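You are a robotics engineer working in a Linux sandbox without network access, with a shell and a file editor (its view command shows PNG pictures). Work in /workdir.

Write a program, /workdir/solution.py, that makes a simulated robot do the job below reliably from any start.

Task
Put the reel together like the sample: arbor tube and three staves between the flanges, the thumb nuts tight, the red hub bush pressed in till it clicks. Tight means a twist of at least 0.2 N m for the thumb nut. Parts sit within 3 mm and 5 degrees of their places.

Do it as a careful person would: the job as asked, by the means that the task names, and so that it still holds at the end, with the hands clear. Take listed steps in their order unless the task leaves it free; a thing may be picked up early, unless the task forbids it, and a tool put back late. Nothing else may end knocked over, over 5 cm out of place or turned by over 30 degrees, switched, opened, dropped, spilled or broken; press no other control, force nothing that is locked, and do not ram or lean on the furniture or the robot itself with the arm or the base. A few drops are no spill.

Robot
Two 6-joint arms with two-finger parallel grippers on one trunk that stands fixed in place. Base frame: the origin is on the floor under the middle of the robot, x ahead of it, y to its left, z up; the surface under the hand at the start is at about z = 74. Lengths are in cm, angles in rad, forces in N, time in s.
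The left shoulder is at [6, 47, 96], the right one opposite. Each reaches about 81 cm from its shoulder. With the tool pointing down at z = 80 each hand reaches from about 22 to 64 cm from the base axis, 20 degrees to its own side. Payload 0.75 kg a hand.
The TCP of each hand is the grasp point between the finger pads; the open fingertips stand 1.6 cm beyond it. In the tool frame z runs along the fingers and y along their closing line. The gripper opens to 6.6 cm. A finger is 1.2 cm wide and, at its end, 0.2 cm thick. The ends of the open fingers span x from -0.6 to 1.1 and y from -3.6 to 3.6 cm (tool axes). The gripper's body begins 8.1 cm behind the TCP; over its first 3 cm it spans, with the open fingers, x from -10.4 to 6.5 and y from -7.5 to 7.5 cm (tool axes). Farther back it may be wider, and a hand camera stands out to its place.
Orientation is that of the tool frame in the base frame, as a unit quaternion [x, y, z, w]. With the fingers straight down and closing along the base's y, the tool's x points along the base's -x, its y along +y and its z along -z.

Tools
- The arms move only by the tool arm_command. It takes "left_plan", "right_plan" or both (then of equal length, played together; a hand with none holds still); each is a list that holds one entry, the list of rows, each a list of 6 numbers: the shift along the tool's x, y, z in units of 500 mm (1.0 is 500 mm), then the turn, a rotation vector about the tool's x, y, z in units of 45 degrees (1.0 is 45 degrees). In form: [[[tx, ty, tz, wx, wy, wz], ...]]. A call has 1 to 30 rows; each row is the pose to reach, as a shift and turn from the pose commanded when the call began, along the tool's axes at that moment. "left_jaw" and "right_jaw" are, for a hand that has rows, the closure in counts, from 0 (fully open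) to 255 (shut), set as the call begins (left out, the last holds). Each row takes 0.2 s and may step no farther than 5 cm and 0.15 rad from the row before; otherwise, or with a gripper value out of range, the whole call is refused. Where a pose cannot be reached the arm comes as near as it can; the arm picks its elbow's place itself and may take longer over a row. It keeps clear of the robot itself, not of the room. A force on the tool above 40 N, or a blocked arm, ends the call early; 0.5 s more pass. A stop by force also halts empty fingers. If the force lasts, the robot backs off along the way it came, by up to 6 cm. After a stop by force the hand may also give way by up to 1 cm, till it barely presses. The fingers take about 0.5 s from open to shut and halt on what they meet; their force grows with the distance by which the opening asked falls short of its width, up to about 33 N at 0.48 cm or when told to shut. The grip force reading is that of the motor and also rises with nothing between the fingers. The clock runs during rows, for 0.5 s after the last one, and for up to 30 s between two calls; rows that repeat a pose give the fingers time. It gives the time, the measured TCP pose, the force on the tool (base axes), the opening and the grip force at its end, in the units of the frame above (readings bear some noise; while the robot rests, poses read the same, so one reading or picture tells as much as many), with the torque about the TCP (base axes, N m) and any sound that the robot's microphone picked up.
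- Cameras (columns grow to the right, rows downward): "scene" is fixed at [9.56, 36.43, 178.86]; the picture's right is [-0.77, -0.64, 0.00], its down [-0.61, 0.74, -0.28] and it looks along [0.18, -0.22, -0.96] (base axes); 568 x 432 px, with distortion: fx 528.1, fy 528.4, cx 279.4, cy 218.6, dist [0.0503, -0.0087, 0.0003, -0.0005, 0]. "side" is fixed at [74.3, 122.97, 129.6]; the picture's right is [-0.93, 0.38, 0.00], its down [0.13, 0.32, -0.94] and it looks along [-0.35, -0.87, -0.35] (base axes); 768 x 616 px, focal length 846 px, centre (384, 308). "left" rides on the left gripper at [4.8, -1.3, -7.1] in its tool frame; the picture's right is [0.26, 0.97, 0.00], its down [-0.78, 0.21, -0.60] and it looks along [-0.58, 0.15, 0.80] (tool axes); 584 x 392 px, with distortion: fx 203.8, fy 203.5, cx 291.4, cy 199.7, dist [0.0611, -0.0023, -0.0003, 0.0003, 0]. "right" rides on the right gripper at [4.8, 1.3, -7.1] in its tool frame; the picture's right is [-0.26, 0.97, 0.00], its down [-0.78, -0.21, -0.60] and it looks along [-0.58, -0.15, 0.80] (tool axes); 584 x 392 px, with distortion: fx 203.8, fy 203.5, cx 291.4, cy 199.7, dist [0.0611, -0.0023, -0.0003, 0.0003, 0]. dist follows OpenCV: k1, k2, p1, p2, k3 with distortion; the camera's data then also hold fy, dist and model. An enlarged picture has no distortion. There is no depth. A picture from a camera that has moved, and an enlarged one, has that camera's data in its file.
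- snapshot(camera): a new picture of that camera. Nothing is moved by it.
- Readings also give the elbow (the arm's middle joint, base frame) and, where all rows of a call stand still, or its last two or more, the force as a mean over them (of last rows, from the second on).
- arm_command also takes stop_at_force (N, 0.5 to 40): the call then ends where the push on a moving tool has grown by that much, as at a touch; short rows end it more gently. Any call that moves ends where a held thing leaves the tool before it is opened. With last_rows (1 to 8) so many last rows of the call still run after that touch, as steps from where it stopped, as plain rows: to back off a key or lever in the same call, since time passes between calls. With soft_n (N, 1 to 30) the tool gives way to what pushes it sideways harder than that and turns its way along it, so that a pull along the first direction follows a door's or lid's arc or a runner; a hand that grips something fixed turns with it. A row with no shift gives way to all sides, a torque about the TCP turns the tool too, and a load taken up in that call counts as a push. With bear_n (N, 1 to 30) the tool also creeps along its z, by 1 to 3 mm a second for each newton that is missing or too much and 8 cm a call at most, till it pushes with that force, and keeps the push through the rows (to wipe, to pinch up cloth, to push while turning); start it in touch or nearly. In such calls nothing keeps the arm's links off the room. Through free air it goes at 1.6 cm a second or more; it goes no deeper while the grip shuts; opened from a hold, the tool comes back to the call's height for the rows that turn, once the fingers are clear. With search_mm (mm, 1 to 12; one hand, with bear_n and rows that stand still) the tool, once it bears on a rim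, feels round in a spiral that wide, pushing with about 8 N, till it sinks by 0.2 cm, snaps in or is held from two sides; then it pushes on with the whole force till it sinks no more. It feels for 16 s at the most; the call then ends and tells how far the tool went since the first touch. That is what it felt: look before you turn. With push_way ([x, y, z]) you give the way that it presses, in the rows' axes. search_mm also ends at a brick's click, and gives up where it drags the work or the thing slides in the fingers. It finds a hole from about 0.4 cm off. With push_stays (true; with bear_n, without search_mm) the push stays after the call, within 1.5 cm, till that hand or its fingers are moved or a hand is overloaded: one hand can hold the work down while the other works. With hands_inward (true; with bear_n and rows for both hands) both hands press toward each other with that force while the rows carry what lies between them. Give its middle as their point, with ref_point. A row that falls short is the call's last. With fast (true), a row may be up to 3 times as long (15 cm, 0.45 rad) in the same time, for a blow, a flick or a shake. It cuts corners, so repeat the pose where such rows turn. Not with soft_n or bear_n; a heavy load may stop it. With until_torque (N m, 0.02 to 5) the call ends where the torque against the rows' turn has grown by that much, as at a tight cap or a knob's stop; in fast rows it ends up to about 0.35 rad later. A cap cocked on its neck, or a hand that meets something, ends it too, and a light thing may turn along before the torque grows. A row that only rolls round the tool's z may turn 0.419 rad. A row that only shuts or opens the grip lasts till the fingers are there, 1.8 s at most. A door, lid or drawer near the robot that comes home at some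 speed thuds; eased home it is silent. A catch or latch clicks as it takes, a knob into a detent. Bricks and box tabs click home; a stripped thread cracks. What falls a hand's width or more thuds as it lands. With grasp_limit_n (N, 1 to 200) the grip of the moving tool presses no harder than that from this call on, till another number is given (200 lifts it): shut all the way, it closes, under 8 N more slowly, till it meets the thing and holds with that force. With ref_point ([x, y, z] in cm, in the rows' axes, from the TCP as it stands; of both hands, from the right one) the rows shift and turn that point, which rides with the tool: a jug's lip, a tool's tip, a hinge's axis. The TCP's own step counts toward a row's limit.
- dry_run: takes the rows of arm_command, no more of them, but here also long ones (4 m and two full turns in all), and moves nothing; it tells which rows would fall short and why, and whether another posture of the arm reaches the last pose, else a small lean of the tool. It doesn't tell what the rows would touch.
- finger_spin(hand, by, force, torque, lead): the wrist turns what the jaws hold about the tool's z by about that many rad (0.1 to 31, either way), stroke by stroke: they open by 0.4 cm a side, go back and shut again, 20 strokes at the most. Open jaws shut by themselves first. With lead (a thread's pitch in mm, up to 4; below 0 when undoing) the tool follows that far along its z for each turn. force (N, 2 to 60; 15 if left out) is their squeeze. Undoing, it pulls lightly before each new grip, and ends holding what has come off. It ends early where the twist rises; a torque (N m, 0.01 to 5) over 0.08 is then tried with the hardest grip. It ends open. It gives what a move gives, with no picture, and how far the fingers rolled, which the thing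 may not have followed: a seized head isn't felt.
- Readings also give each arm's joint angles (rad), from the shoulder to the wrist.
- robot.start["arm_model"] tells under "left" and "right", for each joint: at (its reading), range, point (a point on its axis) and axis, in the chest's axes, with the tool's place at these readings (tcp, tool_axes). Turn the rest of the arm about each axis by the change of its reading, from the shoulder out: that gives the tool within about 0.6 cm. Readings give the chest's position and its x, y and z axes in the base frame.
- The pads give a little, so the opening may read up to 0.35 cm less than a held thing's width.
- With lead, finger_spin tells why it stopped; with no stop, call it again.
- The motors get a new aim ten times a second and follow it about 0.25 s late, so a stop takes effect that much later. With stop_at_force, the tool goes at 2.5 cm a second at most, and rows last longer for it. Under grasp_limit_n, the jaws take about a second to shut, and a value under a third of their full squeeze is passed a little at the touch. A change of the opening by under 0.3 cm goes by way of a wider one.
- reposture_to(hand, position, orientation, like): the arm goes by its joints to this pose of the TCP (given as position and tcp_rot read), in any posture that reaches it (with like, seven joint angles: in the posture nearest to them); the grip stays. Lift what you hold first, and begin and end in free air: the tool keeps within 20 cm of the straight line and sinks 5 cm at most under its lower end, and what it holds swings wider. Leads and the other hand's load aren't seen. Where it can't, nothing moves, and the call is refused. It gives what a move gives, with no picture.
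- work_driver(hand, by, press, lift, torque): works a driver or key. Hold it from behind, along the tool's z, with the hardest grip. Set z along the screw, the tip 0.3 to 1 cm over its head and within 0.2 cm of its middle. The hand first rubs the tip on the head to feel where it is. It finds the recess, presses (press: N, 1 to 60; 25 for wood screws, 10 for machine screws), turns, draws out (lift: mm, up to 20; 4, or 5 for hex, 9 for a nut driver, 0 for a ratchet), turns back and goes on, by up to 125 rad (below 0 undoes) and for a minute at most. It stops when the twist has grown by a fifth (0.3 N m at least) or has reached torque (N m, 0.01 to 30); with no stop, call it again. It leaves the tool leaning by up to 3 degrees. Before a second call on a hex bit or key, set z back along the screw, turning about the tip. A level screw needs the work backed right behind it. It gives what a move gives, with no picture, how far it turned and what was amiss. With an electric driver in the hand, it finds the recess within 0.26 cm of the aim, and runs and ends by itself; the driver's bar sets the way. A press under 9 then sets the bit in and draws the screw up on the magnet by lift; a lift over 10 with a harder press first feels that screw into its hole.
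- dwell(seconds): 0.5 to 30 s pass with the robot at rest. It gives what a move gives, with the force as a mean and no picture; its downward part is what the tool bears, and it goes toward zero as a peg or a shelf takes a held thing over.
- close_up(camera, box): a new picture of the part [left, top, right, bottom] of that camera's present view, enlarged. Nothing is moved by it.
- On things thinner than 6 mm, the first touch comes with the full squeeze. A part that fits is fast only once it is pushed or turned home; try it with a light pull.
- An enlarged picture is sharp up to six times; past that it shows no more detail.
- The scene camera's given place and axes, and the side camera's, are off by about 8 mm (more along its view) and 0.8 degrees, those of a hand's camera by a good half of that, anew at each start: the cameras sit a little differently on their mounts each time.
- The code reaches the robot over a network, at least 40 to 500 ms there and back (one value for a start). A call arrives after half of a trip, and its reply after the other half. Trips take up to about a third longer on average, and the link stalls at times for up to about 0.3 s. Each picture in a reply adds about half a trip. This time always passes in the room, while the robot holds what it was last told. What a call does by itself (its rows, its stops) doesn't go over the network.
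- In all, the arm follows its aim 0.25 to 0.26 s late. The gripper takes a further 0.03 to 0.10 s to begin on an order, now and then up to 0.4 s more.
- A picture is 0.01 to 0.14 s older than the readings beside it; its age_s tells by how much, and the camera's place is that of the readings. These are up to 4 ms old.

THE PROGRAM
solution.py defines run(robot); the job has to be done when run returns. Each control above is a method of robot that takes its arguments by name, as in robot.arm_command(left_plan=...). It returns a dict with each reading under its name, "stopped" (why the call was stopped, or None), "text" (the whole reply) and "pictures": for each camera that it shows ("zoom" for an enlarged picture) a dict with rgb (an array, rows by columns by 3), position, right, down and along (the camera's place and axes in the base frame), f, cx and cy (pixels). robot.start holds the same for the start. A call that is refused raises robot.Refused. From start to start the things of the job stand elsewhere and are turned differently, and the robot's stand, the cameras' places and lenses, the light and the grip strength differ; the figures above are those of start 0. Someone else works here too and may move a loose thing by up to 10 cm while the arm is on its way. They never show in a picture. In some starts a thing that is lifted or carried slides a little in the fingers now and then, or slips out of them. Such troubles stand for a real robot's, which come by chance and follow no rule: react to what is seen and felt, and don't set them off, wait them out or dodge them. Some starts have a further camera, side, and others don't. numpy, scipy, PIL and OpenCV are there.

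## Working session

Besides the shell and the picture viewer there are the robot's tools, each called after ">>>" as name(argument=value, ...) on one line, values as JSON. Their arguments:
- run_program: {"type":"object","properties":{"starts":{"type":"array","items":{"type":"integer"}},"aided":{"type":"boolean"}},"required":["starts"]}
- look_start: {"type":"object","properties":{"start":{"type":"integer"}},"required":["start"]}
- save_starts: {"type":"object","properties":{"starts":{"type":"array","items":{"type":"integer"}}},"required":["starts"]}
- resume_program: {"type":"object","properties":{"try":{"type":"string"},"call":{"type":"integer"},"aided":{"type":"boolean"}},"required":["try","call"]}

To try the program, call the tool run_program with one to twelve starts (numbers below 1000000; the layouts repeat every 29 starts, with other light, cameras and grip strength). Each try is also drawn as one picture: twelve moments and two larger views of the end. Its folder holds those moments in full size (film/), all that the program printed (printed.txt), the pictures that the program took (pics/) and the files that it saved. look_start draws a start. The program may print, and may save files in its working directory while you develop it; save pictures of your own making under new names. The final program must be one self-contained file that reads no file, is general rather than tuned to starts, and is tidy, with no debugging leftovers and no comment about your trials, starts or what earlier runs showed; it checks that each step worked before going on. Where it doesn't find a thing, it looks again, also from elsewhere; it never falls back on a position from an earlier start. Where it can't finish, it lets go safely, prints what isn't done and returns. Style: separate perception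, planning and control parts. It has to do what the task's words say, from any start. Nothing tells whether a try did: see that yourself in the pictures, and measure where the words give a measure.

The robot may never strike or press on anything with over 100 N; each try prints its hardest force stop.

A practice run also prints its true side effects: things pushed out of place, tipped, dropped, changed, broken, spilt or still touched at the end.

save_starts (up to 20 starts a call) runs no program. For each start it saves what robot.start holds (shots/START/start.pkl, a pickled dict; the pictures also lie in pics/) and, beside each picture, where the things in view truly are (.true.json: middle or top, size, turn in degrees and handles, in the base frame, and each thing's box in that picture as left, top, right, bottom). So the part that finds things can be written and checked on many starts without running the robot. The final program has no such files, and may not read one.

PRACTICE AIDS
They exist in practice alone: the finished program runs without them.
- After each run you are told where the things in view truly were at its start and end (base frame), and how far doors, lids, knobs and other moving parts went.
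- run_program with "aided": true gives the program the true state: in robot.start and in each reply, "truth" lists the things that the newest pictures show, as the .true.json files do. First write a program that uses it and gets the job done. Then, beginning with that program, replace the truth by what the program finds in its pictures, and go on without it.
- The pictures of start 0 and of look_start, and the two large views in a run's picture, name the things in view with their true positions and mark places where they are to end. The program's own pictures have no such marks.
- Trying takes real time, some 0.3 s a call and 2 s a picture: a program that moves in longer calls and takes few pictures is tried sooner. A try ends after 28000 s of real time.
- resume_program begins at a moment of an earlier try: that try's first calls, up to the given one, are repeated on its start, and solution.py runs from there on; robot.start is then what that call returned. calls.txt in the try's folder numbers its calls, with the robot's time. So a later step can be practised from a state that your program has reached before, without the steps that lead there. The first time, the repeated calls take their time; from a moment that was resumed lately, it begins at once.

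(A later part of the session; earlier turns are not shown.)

```bash
cd /workdir; cat src/c_fitting.py src/d_hand.py
```

```text
from b_shapes import *
# ======================================================================
# Perception: fitting shapes to the edges in pictures
# ======================================================================


class Picture:
    """An undistorted picture with its lens data and the camera pose that came with it."""

    def __init__(self, data):
        self.rgb = np.ascontiguousarray(data["rgb"], np.uint8)
        self.f = float(data["f"])
        self.centre = np.array([data["cx"], data["cy"]], float) - 0.5
        self.size = np.array(self.rgb.shape[1::-1])
        self.given = pose(data["position"], squared_up(np.c_[data["right"], data["down"], data["along"]]))
        self.pose = self.given
        self.tones = cv2.GaussianBlur(np.log(self.rgb.astype(np.float32) + 40), (0, 0), 0.8)
        self.covered = np.zeros(self.rgb.shape[:2], bool)
        self._edge_maps = None

    def project(self, points):
        return points[..., :2] / np.maximum(points[..., 2:], 0.05) * self.f + self.centre

    def rays(self, pixels):
        flat = (np.asarray(pixels, float) - self.centre) / self.f
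        return np.concatenate([flat, np.ones_like(flat[..., :1])], -1)

    def pixels_of(self, points):
        return self.project(apply(inv(self.pose), points))

    def pixels_per_cm(self, point):
        return self.f / max(apply(inv(self.pose), point)[2], 3.0)

    def point_at(self, pixel, height):
        ray = self.pose[:3, :3] @ self.rays(pixel)
        return self.pose[:3, 3] + ray * (height - self.pose[2, 3]) / min(ray[2], -0.01)

    def shows(self, pixels, margin=3):
        inside = np.all((pixels >= margin) & (pixels <= self.size - 1 - margin), axis=-1)
        column, row = np.clip(np.rint(pixels), 0, self.size - 1).astype(int).T
        return inside & ~self.covered[row, column]

    def sample(self, pixels):
        return cv2.remap(self.tones, pixels.astype(np.float32), None, cv2.INTER_LINEAR, borderMode=cv2.BORDER_REPLICATE)

    def edge_maps(self, pad=120):
        """Padded half-size maps of nearness to an edge, one for each of twelve directions."""
        if self._edge_maps is None:
            right, down = (cv2.Sobel(self.tones, -1, *order) / 8 for order in ((1, 0), (0, 1)))
            steps = [contrast(right * math.cos(k * math.pi / 12) + down * math.sin(k * math.pi / 12)) for k in range(12)]
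            self._edge_maps = []
            for k in range(12):
                size = np.maximum(steps[k] - 1.5 * steps[k - 6] - 0.012, 0) * ~self.covered
                near = cv2.GaussianBlur(cv2.dilate(size / (size + 0.04), np.ones((3, 3))), (0, 0), 1.5)
                self._edge_maps.append(np.pad(near[::2, ::2], pad))
        return self._edge_maps, pad


class Unknown:
    """A pose to be estimated, with the spread of its guess along and about its own axes."""

    def __init__(self, guess, shift=0.0, turn=0.0, covariance=0.0):
        self.guess, self.value = guess.copy(), guess.copy()
        self.covariance = np.diag(np.r_[np.ones(3) * shift, np.ones(3) * turn] ** 2 + 1e-10) + covariance
        self.stiffness = np.linalg.inv(self.covariance)
        self.free = self.covariance.max() > 1e-9

    def change(self):
        change = inv(self.guess) @ self.value
        return np.r_[change[:3, 3], rotvec(change)]

    def doubt(self):
        return np.sqrt(np.diag(self.covariance))


def chained(chain):
    result = np.eye(4)
    for link in chain:
        result = result @ link.value
    return result


class Sighting:
    """One shape in one picture.  Camera and shape are placed by chains of poses from a common frame."""

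    CANDIDATES = 4

    def __init__(self, picture, camera, shape, place, used=True):
        self.picture, self.camera, self.shape, self.place, self.used = picture, camera, shape, place, used
        self.edges = np.zeros((0, 14))
        self.miss = np.zeros(0)

    def in_camera(self):
        return inv(chained(self.camera)) @ chained(self.place)

    def trace(self, others, pitch=5.0, margin=3):
        """Samples the edges that the camera should see."""
        frame = self.in_camera()
        eye = inv(frame)[:3, 3]
        edges = self.shape.edges(eye, pitch * norm(eye - self.shape.middle) / self.picture.f)
        points = apply(frame, edges[:, :3] + 0.012 * edges[:, 6:9])
        keep = (points[:, 2] > 0.5) & self.picture.shows(self.picture.project(points), margin)
        edges, points = edges[keep], points[keep]
        for other in others:
            if other.picture is self.picture and len(edges):
                back = inv(other.in_camera())
                keep = ~other.shape.hides(back[:3, 3], apply(back, points))
                edges, points = edges[keep], points[keep]
        self.edges = edges
        self.pixels, self.across = self.outline(frame)

    def outline(self, frame):
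        """Pixels of the sampled edges, and their normals pointing out of the shape."""
        pixels, ahead, outside = (self.picture.project(apply(frame, self.edges[:, :3] + step))
                                  for step in (0, 0.01 * self.edges[:, 3:6], 0.01 * self.edges[:, 6:9]))
        across = unit((ahead - pixels)[:, ::-1] * [1, -1])
        return pixels, across * np.where(((outside - pixels) * across).sum(1) < 0, -1, 1)[:, None]

    def search(self, reach):
        """Finds the strongest steps in tone across each sampled edge."""
        offsets = np.arange(-reach - 2, reach + 2.01, 1.0)
        line = self.pixels[:, None] + offsets[:, None] * self.across[:, None]
        along = 1.5 * self.across[:, None, ::-1] * [1, -1]
        left, middle, right = (self.picture.sample(line + k * along) for k in (-1, 0, 1))
        tones = (left + middle + right) / 3
        step = (tones[:, 2:] - tones[:, :-2]) / 2
        size = contrast(step)
        sideways = contrast((right - left)[:, 1:-1] / 3)
        low, peak, high = size[:, :-2], size[:, 1:-1], size[:, 2:]
        found = (peak > low) & (peak >= high) & (peak > 0.018) & (peak > 1.5 * sideways[:, 1:-1])
        worth = found * peak / (peak + 0.06) * self.plausible(step[:, 1:-1])
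        where = offsets[2:-2] + 0.5 * (high - low) / np.maximum(2 * peak - low - high, 1e-6) * found
        best = np.argsort(-worth, axis=1)[:, :self.CANDIDATES]
        self.worth = np.take_along_axis(worth, best, 1)
        self.where = np.take_along_axis(where, best, 1)

    def plausible(self, step):
        """Weighs steps by whether they go the way they should where the material ends."""
        expected = LEAVING[self.edges[:, 12].astype(int)] * self.edges[:, 10:11]
        return np.where((step * expected[:, None]).sum(2) < -0.004, 0.15, 1.0)

    def match(self, scale):
        """Residuals in pixels and weights of the candidates that suit the present poses best."""
        moved = ((self.picture.project(apply(self.in_camera(), self.edges[:, :3])) - self.pixels) * self.across).sum(1)
        miss = self.where - moved[:, None]
        weight = self.worth / (1 + (miss / scale) ** 2) ** 2
        best = weight.argmax(1)[:, None]
        self.weight = np.take_along_axis(weight, best, 1)[:, 0] * self.edges[:, 9]
        self.miss = np.where(self.weight > 0, np.take_along_axis(miss, best, 1)[:, 0], 99.0)

    def slopes(self):
        """For each free pose in the chains: how the edges move across themselves as it changes."""
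        points = apply(self.in_camera(), self.edges[:, :3])
        pull = np.c_[self.across, -(self.across * points[:, :2]).sum(1) / points[:, 2]] * self.picture.f / points[:, 2:]
        for sign, chain in ((-1, self.camera), (1, self.place)):
            for i, link in enumerate(chain):
                if link.free:
                    back = inv(chained(chain[:i + 1])) @ chained(self.camera)
                    local = pull @ back[:3, :3].T
                    yield link, sign * np.c_[local, np.cross(apply(back, points), local)]

    def tolerance(self):
        """How far, in pixels, a true edge may lie from the model's."""
        return 0.9 + 0.02 * self.picture.f / norm(apply(self.in_camera(), self.shape.middle))

    def agreement(self):
        """The share of the expected edges that the picture bears out."""
        if len(self.miss) < 8:
            return 0.0
        return float(np.average(np.abs(self.miss) < 1.3 * self.tolerance(), weights=self.edges[:, 9]))


LEAVING = np.array([{"wood": (-1, 0.5, 0.5), "black": (0.3, 0.3, 0.3), "red": (-1, 1, 0)}.get(name, (0, 0, 0))
                    for name in MATERIALS])


def contrast(step):
    """Size of a step in log tones; a change of hue counts for more than one of brightness."""
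    grey = step.mean(-1)
    return np.sqrt(grey ** 2 + 2.5 * ((step - grey[..., None]) ** 2).sum(-1))


def free_links(sightings):
    return list({id(link): link for s in sightings for link in s.camera + s.place if link.free}.values())


def traced(sightings, pitch=4.0):
    """Those of the sightings that are to be fitted and have edges in view."""
    for sighting in sightings:
        sighting.miss = np.zeros(0)
        if sighting.used:
            sighting.trace(sightings, pitch)
    return [sighting for sighting in sightings if sighting.used and len(sighting.edges)]


def improve(active, links, slack):
    """One robust Gauss-Newton step on the free poses."""
    slot = {id(link): slice(6 * i, 6 * i + 6) for i, link in enumerate(links)}
    matrix, vector = np.zeros((6 * len(links),) * 2), np.zeros(6 * len(links))
    for sighting in active:
        scale = max(slack, sighting.tolerance())
        sighting.match(scale)
        rows = np.zeros((len(sighting.edges), len(vector)))
        for link, slope in sighting.slopes():
            rows[:, slot[id(link)]] += slope
        weighted = rows.T * sighting.weight / scale ** 2
        matrix += weighted @ rows
        vector += weighted @ sighting.miss
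    for link in links:
        own = slot[id(link)]
        matrix[own, own] += link.stiffness
        vector[own] -= link.stiffness @ link.change()
    covariance = np.linalg.inv(matrix)
    change = covariance @ vector
    for link in links:
        own = slot[id(link)]
        link.value = link.value @ pose(change[own][:3], rot(change[own][3:]))
        link.covariance = covariance[own, own]


def fit(sightings, reaches=(10, 5, 3)):
    """Moves the free poses till the shapes' edges lie on those in the pictures."""
    links = free_links(sightings)
    for reach in reaches:
        active = traced(sightings)
        for sighting in active:
            sighting.search(int(reach + sighting.tolerance()))
        for share in (0.6, 0.45, 0.3, 0.22, 0.15) if links else ():
            improve(active, links, share * reach)
        for sighting in active:
            sighting.match(sighting.tolerance())


def support(sightings):
    """The share of all the sightings' edges that the pictures bear out."""
    counts = np.array([len(sighting.miss) for sighting in sightings])
    return float(counts @ [sighting.agreement() for sighting in sightings] / (counts.sum() + 10))


def best_shifts(active, radius, count):
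    """Scores and pixel shifts at which the traced edges of one picture meet the most edges."""
    maps, pad = active[0].picture.edge_maps()
    pixels, across = (np.concatenate([getattr(s, name) for s in active]) for name in ("pixels", "across"))
    weights = np.concatenate([s.edges[:, 9] for s in active])
    directions = np.rint(np.arctan2(across[:, 1], across[:, 0]) / math.pi * len(maps)).astype(int) % len(maps)
    half = int(min(radius / 2, pad - 1))
    score = np.zeros((2 * half + 1,) * 2, np.float32)
    for (column, row), direction, weight in zip(np.rint(pixels / 2).astype(int) + pad, directions, weights):
        score += np.float32(weight) * maps[direction][row - half:row + half + 1, column - half:column + half + 1]
    score /= weights.sum() + 5
    found = []
    for _ in range(count):
        row, column = np.unravel_index(score.argmax(), score.shape)
        found.append((float(score[row, column]), 2.0 * np.array([column - half, row - half])))
        score[max(row - 3, 0):row + 4, max(column - 3, 0):column + 4] = -1
    return found


def slide(active, links, shift):
    """Changes the free poses so that the traced edges move by a shift in pixels."""
    for sighting in active:
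        sighting.where, sighting.worth = (sighting.across @ shift)[:, None], np.ones((len(sighting.edges), 1))
    for slack in (max(norm(shift), 4), max(norm(shift) / 3, 4), 4):
        improve(active, links, slack)


def merit(sightings):
    """A finer measure than support, to choose among rival fits."""
    active = [sighting for sighting in sightings if len(sighting.miss)]
    return sum(s.weight.sum() for s in active) / (sum(s.edges[:, 9].sum() for s in active) + 20)


def seek(sightings, link, radius, turns=((0, 0, 0),), reaches=(10, 6, 3), starts=3):
    """Fits sightings in one picture from a rough guess of one pose.

    Each turn of that pose is tried at all shifts within a radius in pixels, and the best are fitted.
    """
    links = free_links(sightings)

    def state():
        return [each.value for each in links]

    def restore(values):
        for each, value in zip(links, values):
            each.value = value

    trials, first, middle = [], state(), link.value
    for turn in turns:
        link.value = middle @ pose(rotation=rot(turn))
        active = traced(sightings)
        if active:
            trials += [(score, shift, state()) for score, shift in best_shifts(active, radius, 2)]
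    fits = []
    for _, shift, values in sorted(trials, key=lambda trial: -trial[0])[:starts] + [(0, np.zeros(2), first)]:
        restore(values)
        slide(traced(sightings), links, shift)
        fit(sightings, reaches)
        fits.append((merit(sightings), state()))
    restore(max(fits, key=lambda result: result[0])[1])
    fit(sightings, (3,))
    return support(sightings)


def fan(axis, extent, step):
    """Turns about an axis, either way."""
    count = round(extent / step)
    return [np.asarray(axis) * step * k for k in range(-count, count + 1)]
from c_fitting import *
# ======================================================================
# Model of the arms and hands
# ======================================================================

JOINTS = [0, 1, 3, 4, 5, 6]
FULL_OPENING = 6.6
REACH_MARGIN = 1.3
POINTING_DOWN = np.diag([-1.0, 1.0, -1.0])
PINCH = np.array([0.3, 0.0, 1.3])
TIPS = np.array([0.0, 0.0, 1.58])

# One finger in the tool frame, with y counted from its pad.
FINGER_OUTLINE = np.array([(1.23, 1.1, -0.5), (0.81, 0.156, 1.62), (0.825, 0, 1.575), (-0.16, 0, 1.55), (-2.19, 0.57, -4)])
FINGER_WEDGE = np.array([(0.82, 0, 1.58), (0.82, 0.16, 1.58), (-0.17, 0, 1.58), (-0.17, 0.16, 1.58),
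                         (2, 0.6, -4.5), (2, 2.85, -4.5), (-2.4, 0.6, -4.5), (-2.4, 2.85, -4.5)])
FINGER_ROOT = np.array([(x, y, z) for y in (0.55, 2.95) for x, z in
                        ((1.6, -3), (2.35, -3.9), (2.75, -4.4), (2.85, -5), (2.5, -6.4), (-2.4, -4.5), (-3.4, -7.3), (-3, -9.5))])
HAND_BODY = np.array([(x, y, -8.1) for x in np.linspace(-10.4, 6.5, 8) for y in np.linspace(-7.5, 7.5, 7)]
                     + [(x, y, z) for x, z in ((4, -6.3), (6, -7), (-14, -11)) for y in (-2.5, 0, 2.5)])


class Trouble(Exception):
    """A step did not work out."""


def both_fingers(points, opening):
    return [(points + [0, opening / 2, 0]) * [1, side, 1] for side in (1, -1)]


def hand_points(opening):
    """Points on the outside of the hand, in the tool frame."""
    tip, base = FINGER_WEDGE[:4], FINGER_WEDGE[4:]
    corners = np.concatenate([tip + (base - tip) * share for share in np.linspace(0, 1, 9)])
    finger = np.r_[corners, (corners[1::4] + corners[3::4]) / 2, FINGER_ROOT]
    return np.concatenate(both_fingers(finger, opening) + [HAND_BODY])


def tool_pose(point, azimuth, lean=0.0, held_at=PINCH):
    """The tool over a point, with its camera facing the azimuth and its fingers leaning that way."""
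    turn = rot(UP * azimuth) @ rot((0, -lean, 0)) @ POINTING_DOWN
    return pose(point - turn @ held_at, turn)


def azimuth_of(tool):
    return bearing(np.cross(tool[:3, 1], UP))


class Fingers:
    """The outline of both fingers as their own camera sees it."""

    middle = np.zeros(3)

    def __init__(self, opening):
        self.outlines = both_fingers(FINGER_OUTLINE, opening)

    def edges(self, eye, spacing):
        rows = []
        for outline in self.outlines:
            for start, end in zip(outline, outline[1:]):
                away = unit(np.cross(end - start, start - eye))
                away *= np.sign(away @ (start - outline.mean(0)))
                count = int(norm(np.cross(end - start, unit(start - eye))) / spacing)
                rows += [np.r_[start + (end - start) * (k + 0.5) / count, unit(end - start), away, 1, 1, 0, BLACK, 0]
                         for k in range(count)]
        return np.array(rows)

    def hides(self, eye, points):
        return np.zeros(len(points), bool)


class Linkage:
    """Kinematics of one arm: the model that the robot gives, with offsets of its joints and its base."""

    def __init__(self, model, chest):
        self.at, self.limits = np.array(model["at"])[JOINTS], np.array(model["range"])[JOINTS]
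        self.points = apply(chest, np.array(model["point"])[JOINTS])
        self.axes = unit(np.array(model["axis"])[JOINTS] @ chest[:3, :3].T)
        self.tool = chest @ pose(model["tcp"], squared_up(np.array(model["tool_axes"]).T))
        self.offsets, self.base = np.zeros(6), np.zeros(3)
        self.shoulder = self.points[1]
        self.stretch = norm(self.points[2] - self.points[1]) + norm(self.points[4] - self.points[2])
        self.hand_length = norm(self.tool[:3, 3] - self.points[4])

    def frames(self, joints):
        """The tool's pose, and a point on and the direction of each joint's axis."""
        turn, shift = np.eye(3), self.base
        points, axes = np.empty((6, 3)), np.empty((6, 3))
        for i, angle in enumerate(joints + self.offsets - self.at):
            points[i], axes[i] = turn @ self.points[i] + shift, turn @ self.axes[i]
            turn = turn @ rot(self.axes[i] * angle)
            shift = points[i] - turn @ self.points[i]
        return pose(shift, turn) @ self.tool, points, axes

    def forward(self, joints):
        return self.frames(joints)[0]

    def jacobian(self, joints, point=(0, 0, 0)):
        tool, points, axes = self.frames(joints)
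        return tool, np.r_[np.cross(axes, apply(tool, point) - points).T, axes.T]

    def to_wrist(self, tool):
        return tool[:3, 3] - self.hand_length * tool[:3, 2] - self.shoulder - self.base

    def slack(self, tool):
        """How much farther the wrist could well be from the shoulder."""
        return self.stretch - REACH_MARGIN - norm(self.to_wrist(tool))

    def drawn_in(self, tool):
        """The pose, moved level toward the shoulder as far as is needed to reach it."""
        wrist = self.to_wrist(tool)
        allowed = math.sqrt((self.stretch - REACH_MARGIN + 0.4) ** 2 - wrist[2] ** 2)
        return shifted(tool, -heading(bearing(wrist)) * max(norm(wrist[:2]) - allowed, 0))

    def rough_posture(self, tool):
        wrist = self.to_wrist(tool)
        waist = bearing(wrist)
        elbow = 2 * math.acos(min(norm(wrist) / self.stretch, 1)) + 0.2
        shoulder = math.atan2(norm(wrist[:2]), wrist[2]) - elbow / 2
        joints = np.array([np.sign(self.axes[0, 2]) * waist, shoulder, elbow, 0, 0, 0])
        straight, _, axes = self.frames(joints)
        senses = np.sign(np.diag(axes[3:] @ straight[:3, [2, 1, 2]]))
        (_, _, x), (_, _, y), (u, v, z) = straight[:3, :3].T @ tool[:3, :3]
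        bend = senses[1]
        joints[3:] = senses * (bearing((bend * x, bend * y)), bend * math.atan2(math.hypot(x, y), z), bearing((-bend * u, bend * v)))
        return joints

    def inverse(self, goal, seed=None):
        joints = self.rough_posture(goal) if seed is None else seed.copy()
        for _ in range(40):
            tool, jacobian = self.jacobian(joints)
            step = np.linalg.solve(jacobian.T @ jacobian + 1e-6 * np.eye(6), jacobian.T @ gap(goal, tool))
            joints += step * min(1, 0.3 / max(np.abs(step).max(), 1e-9))
            if np.abs(step).max() < 1e-3:
                if self.allows(joints, 0.03):
                    return joints
                break
        raise Trouble("a pose is out of reach")

    def allows(self, joints, margin):
        return bool(np.all((joints > self.limits[:, 0] + margin) & (joints < self.limits[:, 1] - margin)))

    def reaches(self, tool):
        """Tells whether a pose can be taken with room to spare."""
        if self.slack(tool) < 0:
            return False
        try:
            joints = self.inverse(tool)
        except Trouble:
            return False
        folded = norm(self.to_wrist(tool)) < 36 and abs(joints[5]) > 1.9
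        return self.allows(joints, 0.2) and joints[4] > 0.35 and not folded

    def burden(self, joints):
        """Rough torques on the joints in N m: from the arm's own weight, and from 1 N at the tool."""
        tool, points, axes = self.frames(joints)
        places = np.array([(points[1] + points[2]) / 2, points[2], points[3], points[4], points[5], tool[:3, 3]])
        levers = ((places[None] - points[:, None]) * np.cross(axes, UP)[:, None]).sum(2) / 100
        carried = np.arange(5) >= np.array([0, 0, 2, 4, 4, 5])[:, None]
        return (levers[:, :5] * carried) @ [4, 6, 4, 2, 7], levers[:, 5]
```

```bash
cd /workdir; cat src/e_finding.py src/f_sight.py
```

```text
from d_hand import *
# ======================================================================
# Perception: finding parts
# ======================================================================


class Part:
    """A part and what is known of it: it lies loose, is in a hand (grip) or is on the reel (seat)."""

    def __init__(self, shape, place):
        self.shape, self.pose = shape, place
        self.hand = self.grip = self.seat = None
        self.fast = False

    @property
    def centre(self):
        return apply(self.pose, self.shape.middle)

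    @property
    def standing(self):
        return (abs(self.pose[2, 2]) if self.shape.reversible else self.pose[2, 2]) > 0.95

    @property
    def loose(self):
        return self.grip is None and self.seat is None


class Colours:
    """Masks of the pixels that may show the table and each material."""

    def __init__(self, picture):
        red, green, blue = np.moveaxis(picture.tones, 2, 0)
        greenness, warmth = green - (red + blue) / 2, red - blue
        greenish = (greenness > 0.04) & (green > red + 0.03) & (np.abs(warmth) < 0.15)
        if greenish.sum() < 100:
            greenish = ~picture.covered
        warmth = warmth - np.clip(np.median(warmth[greenish]), -0.1, 0.1)
        light = green - np.median(green[greenish])
        self.table = (greenness > 0.55 * np.median(greenness[greenish])) & (np.abs(warmth) < 0.1) & (light > -0.6)
        ruddy = (red - green > 0.2) & (red - green > 2.2 * (green - blue))
        warm = (warmth > 0.14) & ~ruddy
        masks = {"red": ruddy, "wood": warm & (light > -0.3), "black": (light < -0.28) & ~warm & ~ruddy,
                 "card": warm & (red - green > 0.06), "brass": warm | ((light > 0.2) & ~self.table & ~ruddy)}
        self.masks = {name: mask & ~picture.covered for name, mask in masks.items()}


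def opened(mask, size):
    size = max(int(size), 1) | 1
    return cv2.morphologyEx(mask.astype(np.uint8), cv2.MORPH_OPEN,
                            cv2.getStructuringElement(cv2.MORPH_ELLIPSE, (size, size))) > 0


def filled_hull(mask):
    """The convex hull of a mask's large patches."""
    _, labels, stats, _ = cv2.connectedComponentsWithStats(opened(mask, 7).astype(np.uint8))
    result = np.zeros(mask.shape, np.uint8)
    if len(stats) > 1:
        large = 1 + np.flatnonzero(stats[1:, -1] > 0.2 * stats[1:, -1].max())
        cv2.fillConvexPoly(result, cv2.convexHull(cv2.findNonZero(np.isin(labels, large).astype(np.uint8))), 1)
    return result > 0


def share_in(mask, picture, pixels):
    column, row = np.rint(pixels[picture.shows(pixels, 0)]).astype(int).T
    return mask[row, column].sum() / (len(row) + 1)


def likeness(sighting, colours):
    """How well edges and colour bear out a fitted shape, from 0 to 1."""
    if len(sighting.miss) < 12:
        return 0.0
    pixels, across = sighting.outline(sighting.in_camera())
    rim = (sighting.edges[:, 10] > 0) & (sighting.edges[:, 12] == MATERIALS.index(sighting.shape.material))
    coloured = share_in(colours.masks[sighting.shape.material], sighting.picture, (pixels - 2.5 * across)[rim])
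    return support([sighting]) * min(1.0, coloured / 0.6)


def bystanders(picture, parts):
    """Sightings that only serve to hide what lies behind them."""
    return [Sighting(picture, [Unknown(picture.pose)], part.shape, [Unknown(part.pose)], used=False) for part in parts]


def resting_sighting(picture, shape, place, rise=0.3):
    """A sighting of a part that may slide and turn; unless it stands on the table, it may lie askew too."""
    foot = pose(apply(place, shape.middle))
    turns = shape.period or abs(place[2, 2]) < 0.99
    tip = 0.004 if place[2, 2] > 0.999 and place[2, 3] < TABLE + 0.6 else 0.06
    slide_link = Unknown(foot, (2, 2, rise), (tip, tip, 0.3 if turns else 0))
    return Sighting(picture, [Unknown(picture.pose)], shape, [slide_link, Unknown(inv(foot) @ place)])


def resting_poses(shape, tilts, level):
    """Poses of a part on a level face, at the given tilts and all yaws that differ."""
    step = math.radians(8 if shape.period else 15)
    return [shape.resting(UP * level, yaw, tilt) for tilt in tilts for yaw in
            np.arange(0, (shape.period or step / 2) if tilt % 180 == 0 else math.pi * (2 - shape.reversible), step)]


def best_match(picture, shape, spot, stances, others):
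    """Likeness and pose of the best fit of a shape near a spot, over its ways to rest."""
    radius = picture.pixels_per_cm(spot) * np.clip(0.6 * shape.radius, 2.0, 4.0)
    around = bystanders(picture, [part for part in others if norm(part.centre - spot) < part.shape.radius + 14])
    trials = []
    for stance in stances:
        middle = apply(stance, shape.middle)
        place = shifted(stance, picture.point_at(picture.pixels_of(spot), middle[2]) - middle)
        sighting = resting_sighting(picture, shape, place, 0.008 * norm(picture.pose[:3, 3] - spot))
        if traced([sighting]):
            trials.append((*best_shifts([sighting], radius, 1)[0], sighting))
    best, colours = (0.0, None), Colours(picture)
    for _, shift, sighting in sorted(trials, key=lambda trial: -trial[0])[:3]:
        slide([sighting], free_links([sighting]), shift)
        fit([sighting] + around, (9, 5, 3))
        best = max(best, (likeness(sighting, colours), settled(sighting)), key=lambda match: match[0])
    return best


def identify(picture, shape, spot, level, others):
    """Likeness and pose of a part near a spot: standing if that fits well, else lying in any way."""
    best = (0.0, None)
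    for tilt in shape.tilts:
        score, place = best_match(picture, shape, spot, resting_poses(shape, [tilt], level), others)
        if score > best[0] + 0.02:
            best = (score, place)
        if best[0] > 0.8 and not tilt:
            break
    return best


def settled(sighting, leeway=0.0):
    """The fitted pose of a resting part, moved along the line of sight to within a leeway of its proper height."""
    link, picture = sighting.place[0], sighting.picture
    height = link.guess[2, 3] + np.clip(link.change()[2], -leeway, leeway)
    middle = picture.point_at(picture.pixels_of(link.value[:3, 3]), height)
    turn = link.value[:3, :3] if tilt_of(link.value) > 0.04 else rot(UP * yaw_of(link.value))
    return pose(middle, turn) @ sighting.place[1].value


def erase(mask, picture, part):
    corners = cv2.convexHull(np.clip(picture.pixels_of(apply(part.pose, part.shape.hull)), -5000, 5000).astype(np.int32))
    cv2.fillConvexPoly(mask, corners, 0)
    cv2.polylines(mask, [corners], True, 0, 5)


def discs(colours, scale):
    """A mask for each large wooden disc in a picture."""
    wood = opened(~opened(~opened(colours.masks["wood"], 1.5 * scale), 7 * scale), 7 * scale)
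    count, labels = cv2.connectedComponents(wood.astype(np.uint8))
    return [cv2.dilate((labels == label).astype(np.uint8), np.ones((5, 5))) > 0 for label in range(1, count)
            if colours.table[labels == label].mean() < 0.2]


def find(camera, overview, shape, count, known):
    """Up to so many parts of a shape, other than the known ones, that a camera shows on the table."""
    colours = Colours(overview)
    scale = overview.f / (overview.pose[2, 3] - TABLE)
    mask = colours.masks[shape.material] & filled_hull(colours.table)
    for disc in discs(colours, scale):
        is_sample = (colours.masks["red"] & disc).sum() > 6 * scale ** 2
        if is_sample or shape.material in ("card", "brass"):
            mask &= ~disc
    mask = mask.astype(np.float32)
    for part in known:
        erase(mask, overview, part)
    found = {}
    for _ in range(count + 5):
        density = cv2.GaussianBlur(mask, (0, 0), 0.45 * shape.radius * scale)
        sure = [part for part, score in found.items() if score > 0.7]
        if len(sure) == count or density.max() < 0.04:
            break
        pixel = np.unravel_index(density.argmax(), density.shape)[::-1]
        cv2.circle(mask, tuple(map(int, pixel)), int(max(0.8 * shape.radius, 2) * scale), 0, -1)
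        spot = overview.point_at(pixel, TABLE + (1 if shape.material == "wood" else shape.height / 2))
        picture = camera.shoot(spot, max(shape.radius + 5, 9))
        score, place = identify(picture, shape, spot, TABLE, known + sure)
        if score > (0.7 if shape.material == "wood" else 0.52):
            part = Part(shape, place)
            if all(norm(part.centre - other.centre) > 2 for other in found):
                found[part] = score
                erase(mask, overview, part)
        say('find', shape.name, spot.round(), round(score, 2), place is not None and round(tilt_of(place), 2))
    return sorted(found, key=found.get, reverse=True)[:count]


def find_on(camera, middle, shape, known):
    """A part of a shape that has come to lie on the flange whose top has the given middle, as a list."""
    picture, cell = camera.shoot(middle, 14), 0.2
    steps = np.arange(-10, 10.01, cell)
    points = middle + np.array([(x, y, 0.03) for x in steps for y in steps])
    pixels = picture.pixels_of(points)
    bare = picture.shows(pixels) & (np.linalg.norm(points - middle, axis=1) < LOWER.radius)
    for part in known:
        bare &= ~part.shape.hides(apply(inv(part.pose), picture.pose[:3, 3]), apply(inv(part.pose), points))
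    bare = cv2.erode(bare.reshape(len(steps), -1).astype(np.uint8), np.ones((3, 3))) > 0
    if not bare.any():
        return []
    tones = picture.sample(pixels.reshape(*bare.shape, 2))
    odd = (bare * np.clip(contrast(tones - np.median(tones[bare], axis=0)) - 0.12, 0, 0.3)).astype(np.float32)
    for _ in range(4):
        peak = cv2.GaussianBlur(odd, (0, 0), 0.45 * shape.radius / cell).argmax()
        cv2.circle(odd, divmod(int(peak), len(steps))[::-1], int(2.2 / cell), 0, -1)
        spot = points[peak] + UP
        score, place = identify(camera.shoot(spot, shape.radius + 6), shape, spot, middle[2], known)
        say('find_on', shape.name, spot.round(), round(score, 2))
        if score > 0.58:
            return [Part(shape, place)]
    return []
from e_finding import *
# ======================================================================
# Perception: the cameras and the state of the bench
# ======================================================================


def cover_fingers(picture, arm):
    covered = picture.covered.astype(np.uint8)
    for points in both_fingers(FINGER_WEDGE, arm.opening) + both_fingers(FINGER_ROOT, arm.opening):
        corners = cv2.convexHull(np.rint(picture.pixels_of(apply(arm.tool, points))).astype(np.int32))
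        cv2.fillConvexPoly(covered, corners, 1)
        cv2.polylines(covered, [corners], True, 1, 4 + int(picture.f / 100))
    picture.covered = covered > 0


class Camera:
    def __init__(self, robot, name):
        self.robot, self.name = robot, name
        lens = robot.start["pictures"][name]
        self.first = Picture(lens)
        self.bulge = lens.get("dist", [0])[0]
        self.offset = np.zeros(3)

    def place(self):
        return shifted(self.first.given, self.offset)

    def shoot(self, spot=None, radius=0.0):
        """A picture of the whole view, or an enlarged one of a ball around a spot."""
        lens = self.first
        low, high = np.zeros(2), lens.size.astype(float)
        if spot is not None:
            point = apply(inv(self.place()), spot)
            flat = point[:2] / max(point[2], 1.0)
            half = np.minimum(lens.f * radius / max(point[2], 1.0) * lens.size / lens.size[1], lens.size / 2)
            middle = np.clip(lens.centre + lens.f * flat * (1 + self.bulge * flat @ flat), half, lens.size - half)
            low, high = np.ceil(middle - half), np.floor(middle + half)
        return self.developed(Picture(self.robot.close_up(camera=self.name, box=[*low, *high])["pictures"]["zoom"]))

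    def developed(self, picture):
        picture.pose = self.place()
        return picture


class HandCamera(Camera):
    """A hand's camera.  It also calibrates its own mount and the joint offsets of its arm."""

    def __init__(self, robot, arm):
        super().__init__(robot, arm.side)
        self.arm = arm
        self.given_mount = self.mount = inv(arm.read) @ self.first.given
        self.fixes = []

    def place(self):
        return self.arm.tool @ self.mount

    def developed(self, picture):
        self.arm.refine(picture.given @ inv(self.given_mount))
        picture.pose = self.place()
        cover_fingers(picture, self.arm)
        return picture

    def finger_sighting(self, mount):
        picture = self.shoot()
        picture.covered[:] = False
        return Sighting(picture, [mount], Fingers(self.arm.opening), [])

    def calibrate_mount(self):
        """Finds where the camera sits from the outline of the fingers, at two openings."""
        mount = Unknown(self.given_mount, 0.8, 0.006)
        sightings = []
        for opening in (3.0, FULL_OPENING):
            self.arm.set_opening(opening)
            sightings.append(self.finger_sighting(mount))
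        seek(sightings[1:], mount, 40, reaches=(22, 14, 8, 4))
        fit(sightings, (8, 4, 3))
        if support(sightings) < 0.5:
            raise Trouble(f"the {self.name} camera does not make out its fingers")
        self.mount = mount.value

    def take_fix(self, flange):
        """Notes the tool's true pose relative to the bare lower flange; tells whether that worked."""
        picture = self.shoot()
        place = Unknown(picture.pose, 1.5, 0.06)
        sighting = Sighting(picture, [place], LOWER, [Unknown(flange)])
        score = seek([sighting], place, 60, reaches=(14, 8, 5, 3))
        show(picture, [sighting], f"fix {score:.2f} {place.doubt()[3:].max():.4f} {place.change().round(2)}")
        if score < 0.65 or place.doubt()[3:].max() > 0.01:
            return False
        self.fixes.append((self.arm.joints, inv(flange) @ place.value @ inv(self.mount)))
        return True

    def calibrate_arm(self, flange, doubt):
        """Fits the arm's offsets to the fixes; returns the flange's pose that goes with them."""
        linkage = self.arm.linkage

        def residuals(values):
            linkage.offsets, linkage.base = values[:6], values[6:9]
            moved = flange @ upright(values[9], values[10], 0, values[11])
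            misses = [gap(moved @ tool, linkage.forward(joints)) / np.repeat([0.05, 0.002], 3) for joints, tool in self.fixes]
            joints = self.fixes[0][0]
            drift = gap(linkage.forward(joints), self.arm.nominal.forward(joints))[:3] / 0.5
            return np.r_[np.concatenate(misses), drift, values / np.r_[[0.04] * 6, [0.35] * 3, doubt, doubt, doubt / 50]]

        values = least_squares(residuals, np.zeros(12), loss="soft_l1", f_scale=2.0, x_scale="jac").x
        self.res = residuals(values)
        return flange @ upright(values[9], values[10], 0, values[11])


class Bench:
    """What is known of the parts and the table."""

    def __init__(self):
        self.reel, self.parts, self.table = None, [], None

    def all_parts(self, but=None):
        return [part for part in [self.reel] + self.parts if part is not but and part.grip is None]

    def of_shape(self, shape):
        return [part for part in self.parts if part.shape is shape]

    def seated(self, shape=None):
        return [part for part in self.parts if part.seat is not None and shape in (None, part.shape)]

    def move_reel(self, place):
        self.reel.pose = upright(*place[:3, 3], yaw_of(place))
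        for part in self.seated():
            part.pose = self.reel.pose @ part.seat

    def from_edge(self, point):
        return cv2.pointPolygonTest(self.table, (float(point[0]), float(point[1])), True)

    def free_seats(self, shape):
        taken = [part.seat[:2, 3] for part in self.seated(shape)]
        return [seat for seat in SEATS[shape] if all(norm(seat[:2, 3] - other) > 2 for other in taken)]

    def missing(self, shape):
        return len(SEATS[shape]) - len(self.of_shape(shape))

    def find_table(self, overview):
        rim = cv2.convexHull(cv2.findNonZero(filled_hull(Colours(overview).table).astype(np.uint8)))[:, 0]
        self.table = np.array([overview.point_at(pixel, TABLE)[:2] for pixel in rim], np.float32)

    def find_reel(self, camera, overview):
        """Looks for the lower flange, with what is on it by now; tells whether it was seen."""
        if self.seated():
            with contextlib.suppress(Trouble):
                self.view_reel(camera.shoot(self.reel.centre, 22), doubt=12, twist=1.05)
                return True
            return False
        found = find(camera, overview, LOWER, 1, [])
        self.reel = found[0] if found else self.reel
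        return bool(found)

    def find_parts(self, camera, overview):
        """Looks for the missing parts on the table, then on the flanges; tells whether all are known now."""
        for shape in (UPPER, BUSH, TUBE, STAVE, NUT):
            if self.missing(shape):
                self.parts += find(camera, overview, shape, self.missing(shape), self.all_parts())
        for shape in filter(self.missing, SEATS):
            for seat in self.free_seats(shape):
                if self.missing(shape):
                    self.parts.append(Part(shape, self.reel.pose @ seat))
                    self.check_seat(camera.shoot(self.reel.centre + 5 * UP, 14), self.parts[-1], seat)
            tops = [apply(self.reel.pose, UP * PLATE)] * (not self.seated(UPPER))
            for top in tops + [apply(part.pose, UP * PLATE) for part in self.of_shape(UPPER)]:
                if self.missing(shape):
                    self.parts += find_on(camera, top, shape, self.all_parts())
        return not any(map(self.missing, SEATS))

    def refresh(self, picture, part, doubt=2.0):
        """Corrects the pose of a loose part from a picture; tells whether it was there."""
        sighting = resting_sighting(picture, part.shape, part.pose)
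        near = [other for other in self.all_parts(part) if norm(other.centre - part.centre) < 25]
        seek([sighting] + bystanders(picture, near), sighting.place[0], doubt * picture.pixels_per_cm(part.centre),
             fan(UP, doubt / 10 if part.shape.period or not part.standing else 0, 0.05))
        score = likeness(sighting, Colours(picture))
        show(picture, [sighting], f"refresh {part.shape.name} {score:.2f} {sighting.place[0].change().round(2)}")
        if score > 0.52:
            part.pose = settled(sighting, 0.8)
        return score > 0.52

    def reel_sightings(self, picture, link):
        camera = [Unknown(picture.pose)]
        return [Sighting(picture, camera, LOWER, [link])] + [
            Sighting(picture, camera, part.shape, [link, Unknown(part.seat, (0.05, 0.05, 0.02), (0.003, 0.003, 0.01))])
            for part in self.seated()]

    def view_reel(self, picture, held=None, doubt=2.0, twist=0.2):
        """Measures the reel, and how a part sits in a hand; returns the reel's pose as this camera sees it."""
        link = Unknown(self.reel.pose, (doubt, doubt, 0.25), (0.005, 0.005, 0.1 + twist))
        reel = self.reel_sightings(picture, link)
        carried = [self.view_grip(picture, held)] if held else []
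        for sighting in carried:
            sighting.used = False
        seek(reel + carried, link, doubt * picture.pixels_per_cm(self.reel.centre), starts=2)
        score = seek(reel + carried, link, 2, fan(UP, twist, 0.035), (6, 3), 2)
        show(picture, reel + carried, f"reel {score:.2f} {link.change().round(3)} sd {link.doubt().round(3)} {[round(s.agreement(), 2) for s in reel]}")
        if score < 0.5:
            raise Trouble("the reel is not where it was")
        foot = link.value[:3, 3]
        self.move_reel(pose(picture.point_at(picture.pixels_of(foot), np.clip(foot[2], TABLE - 0.4, TABLE + 0.5)), link.value[:3, :3]))
        return link.value

    def view_grip(self, picture, part):
        """Corrects how a part sits in the hand."""
        tool = part.hand.tool
        cover_fingers(picture, part.hand)
        link = Unknown(tool @ pose(PINCH), (0.3, 0.1, 0.3), (0.02, 0.15, 0.05 if part.shape.period else 0))
        sighting = Sighting(picture, [Unknown(picture.pose)], part.shape, [link, Unknown(pose(-PINCH) @ part.grip)])
        score = seek([sighting], link, 20, fan((0, 1, 0), 0.3, 0.04))
        show(picture, [sighting], f"grip {score:.2f} {link.change().round(3)} sd {link.doubt().round(3)}")
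        if score > 0.4:
            part.grip = inv(tool) @ chained(sighting.place)
        return sighting

    def check_seat(self, picture, part, seat):
        """Books a part as seated, as loose where it sits askew, or as missing where it is not there."""
        part.seat = seat
        reel = Unknown(self.view_reel(picture), 0.3, 0.01)
        part.seat = None
        sightings = self.reel_sightings(picture, reel)
        top = pose(2 * part.shape.middle)
        link = Unknown(seat @ top, 0.3, (0.03, 0.03, 0.1 if part.shape.period else 0))
        own = Sighting(picture, sightings[0].camera, part.shape, [reel, link, Unknown(inv(top))])
        fit(sightings + [own], (10, 6, 4, 3))
        show(picture, sightings + [own], f"seat {part.shape.name} {own.agreement():.2f} {link.change().round(3)} sd {link.doubt().round(3)}")
        part.pose, off = chained(own.place), np.maximum(np.abs(link.change()) - 2 * link.doubt(), 0)
        if own.agreement() < 0.55:
            self.parts.remove(part)
        elif norm(off[:2]) < 0.25 and off[2] < STANDS_PROUD.get(part.shape, 0.22) and norm(off[3:]) < 0.08:
            part.seat = seat
```

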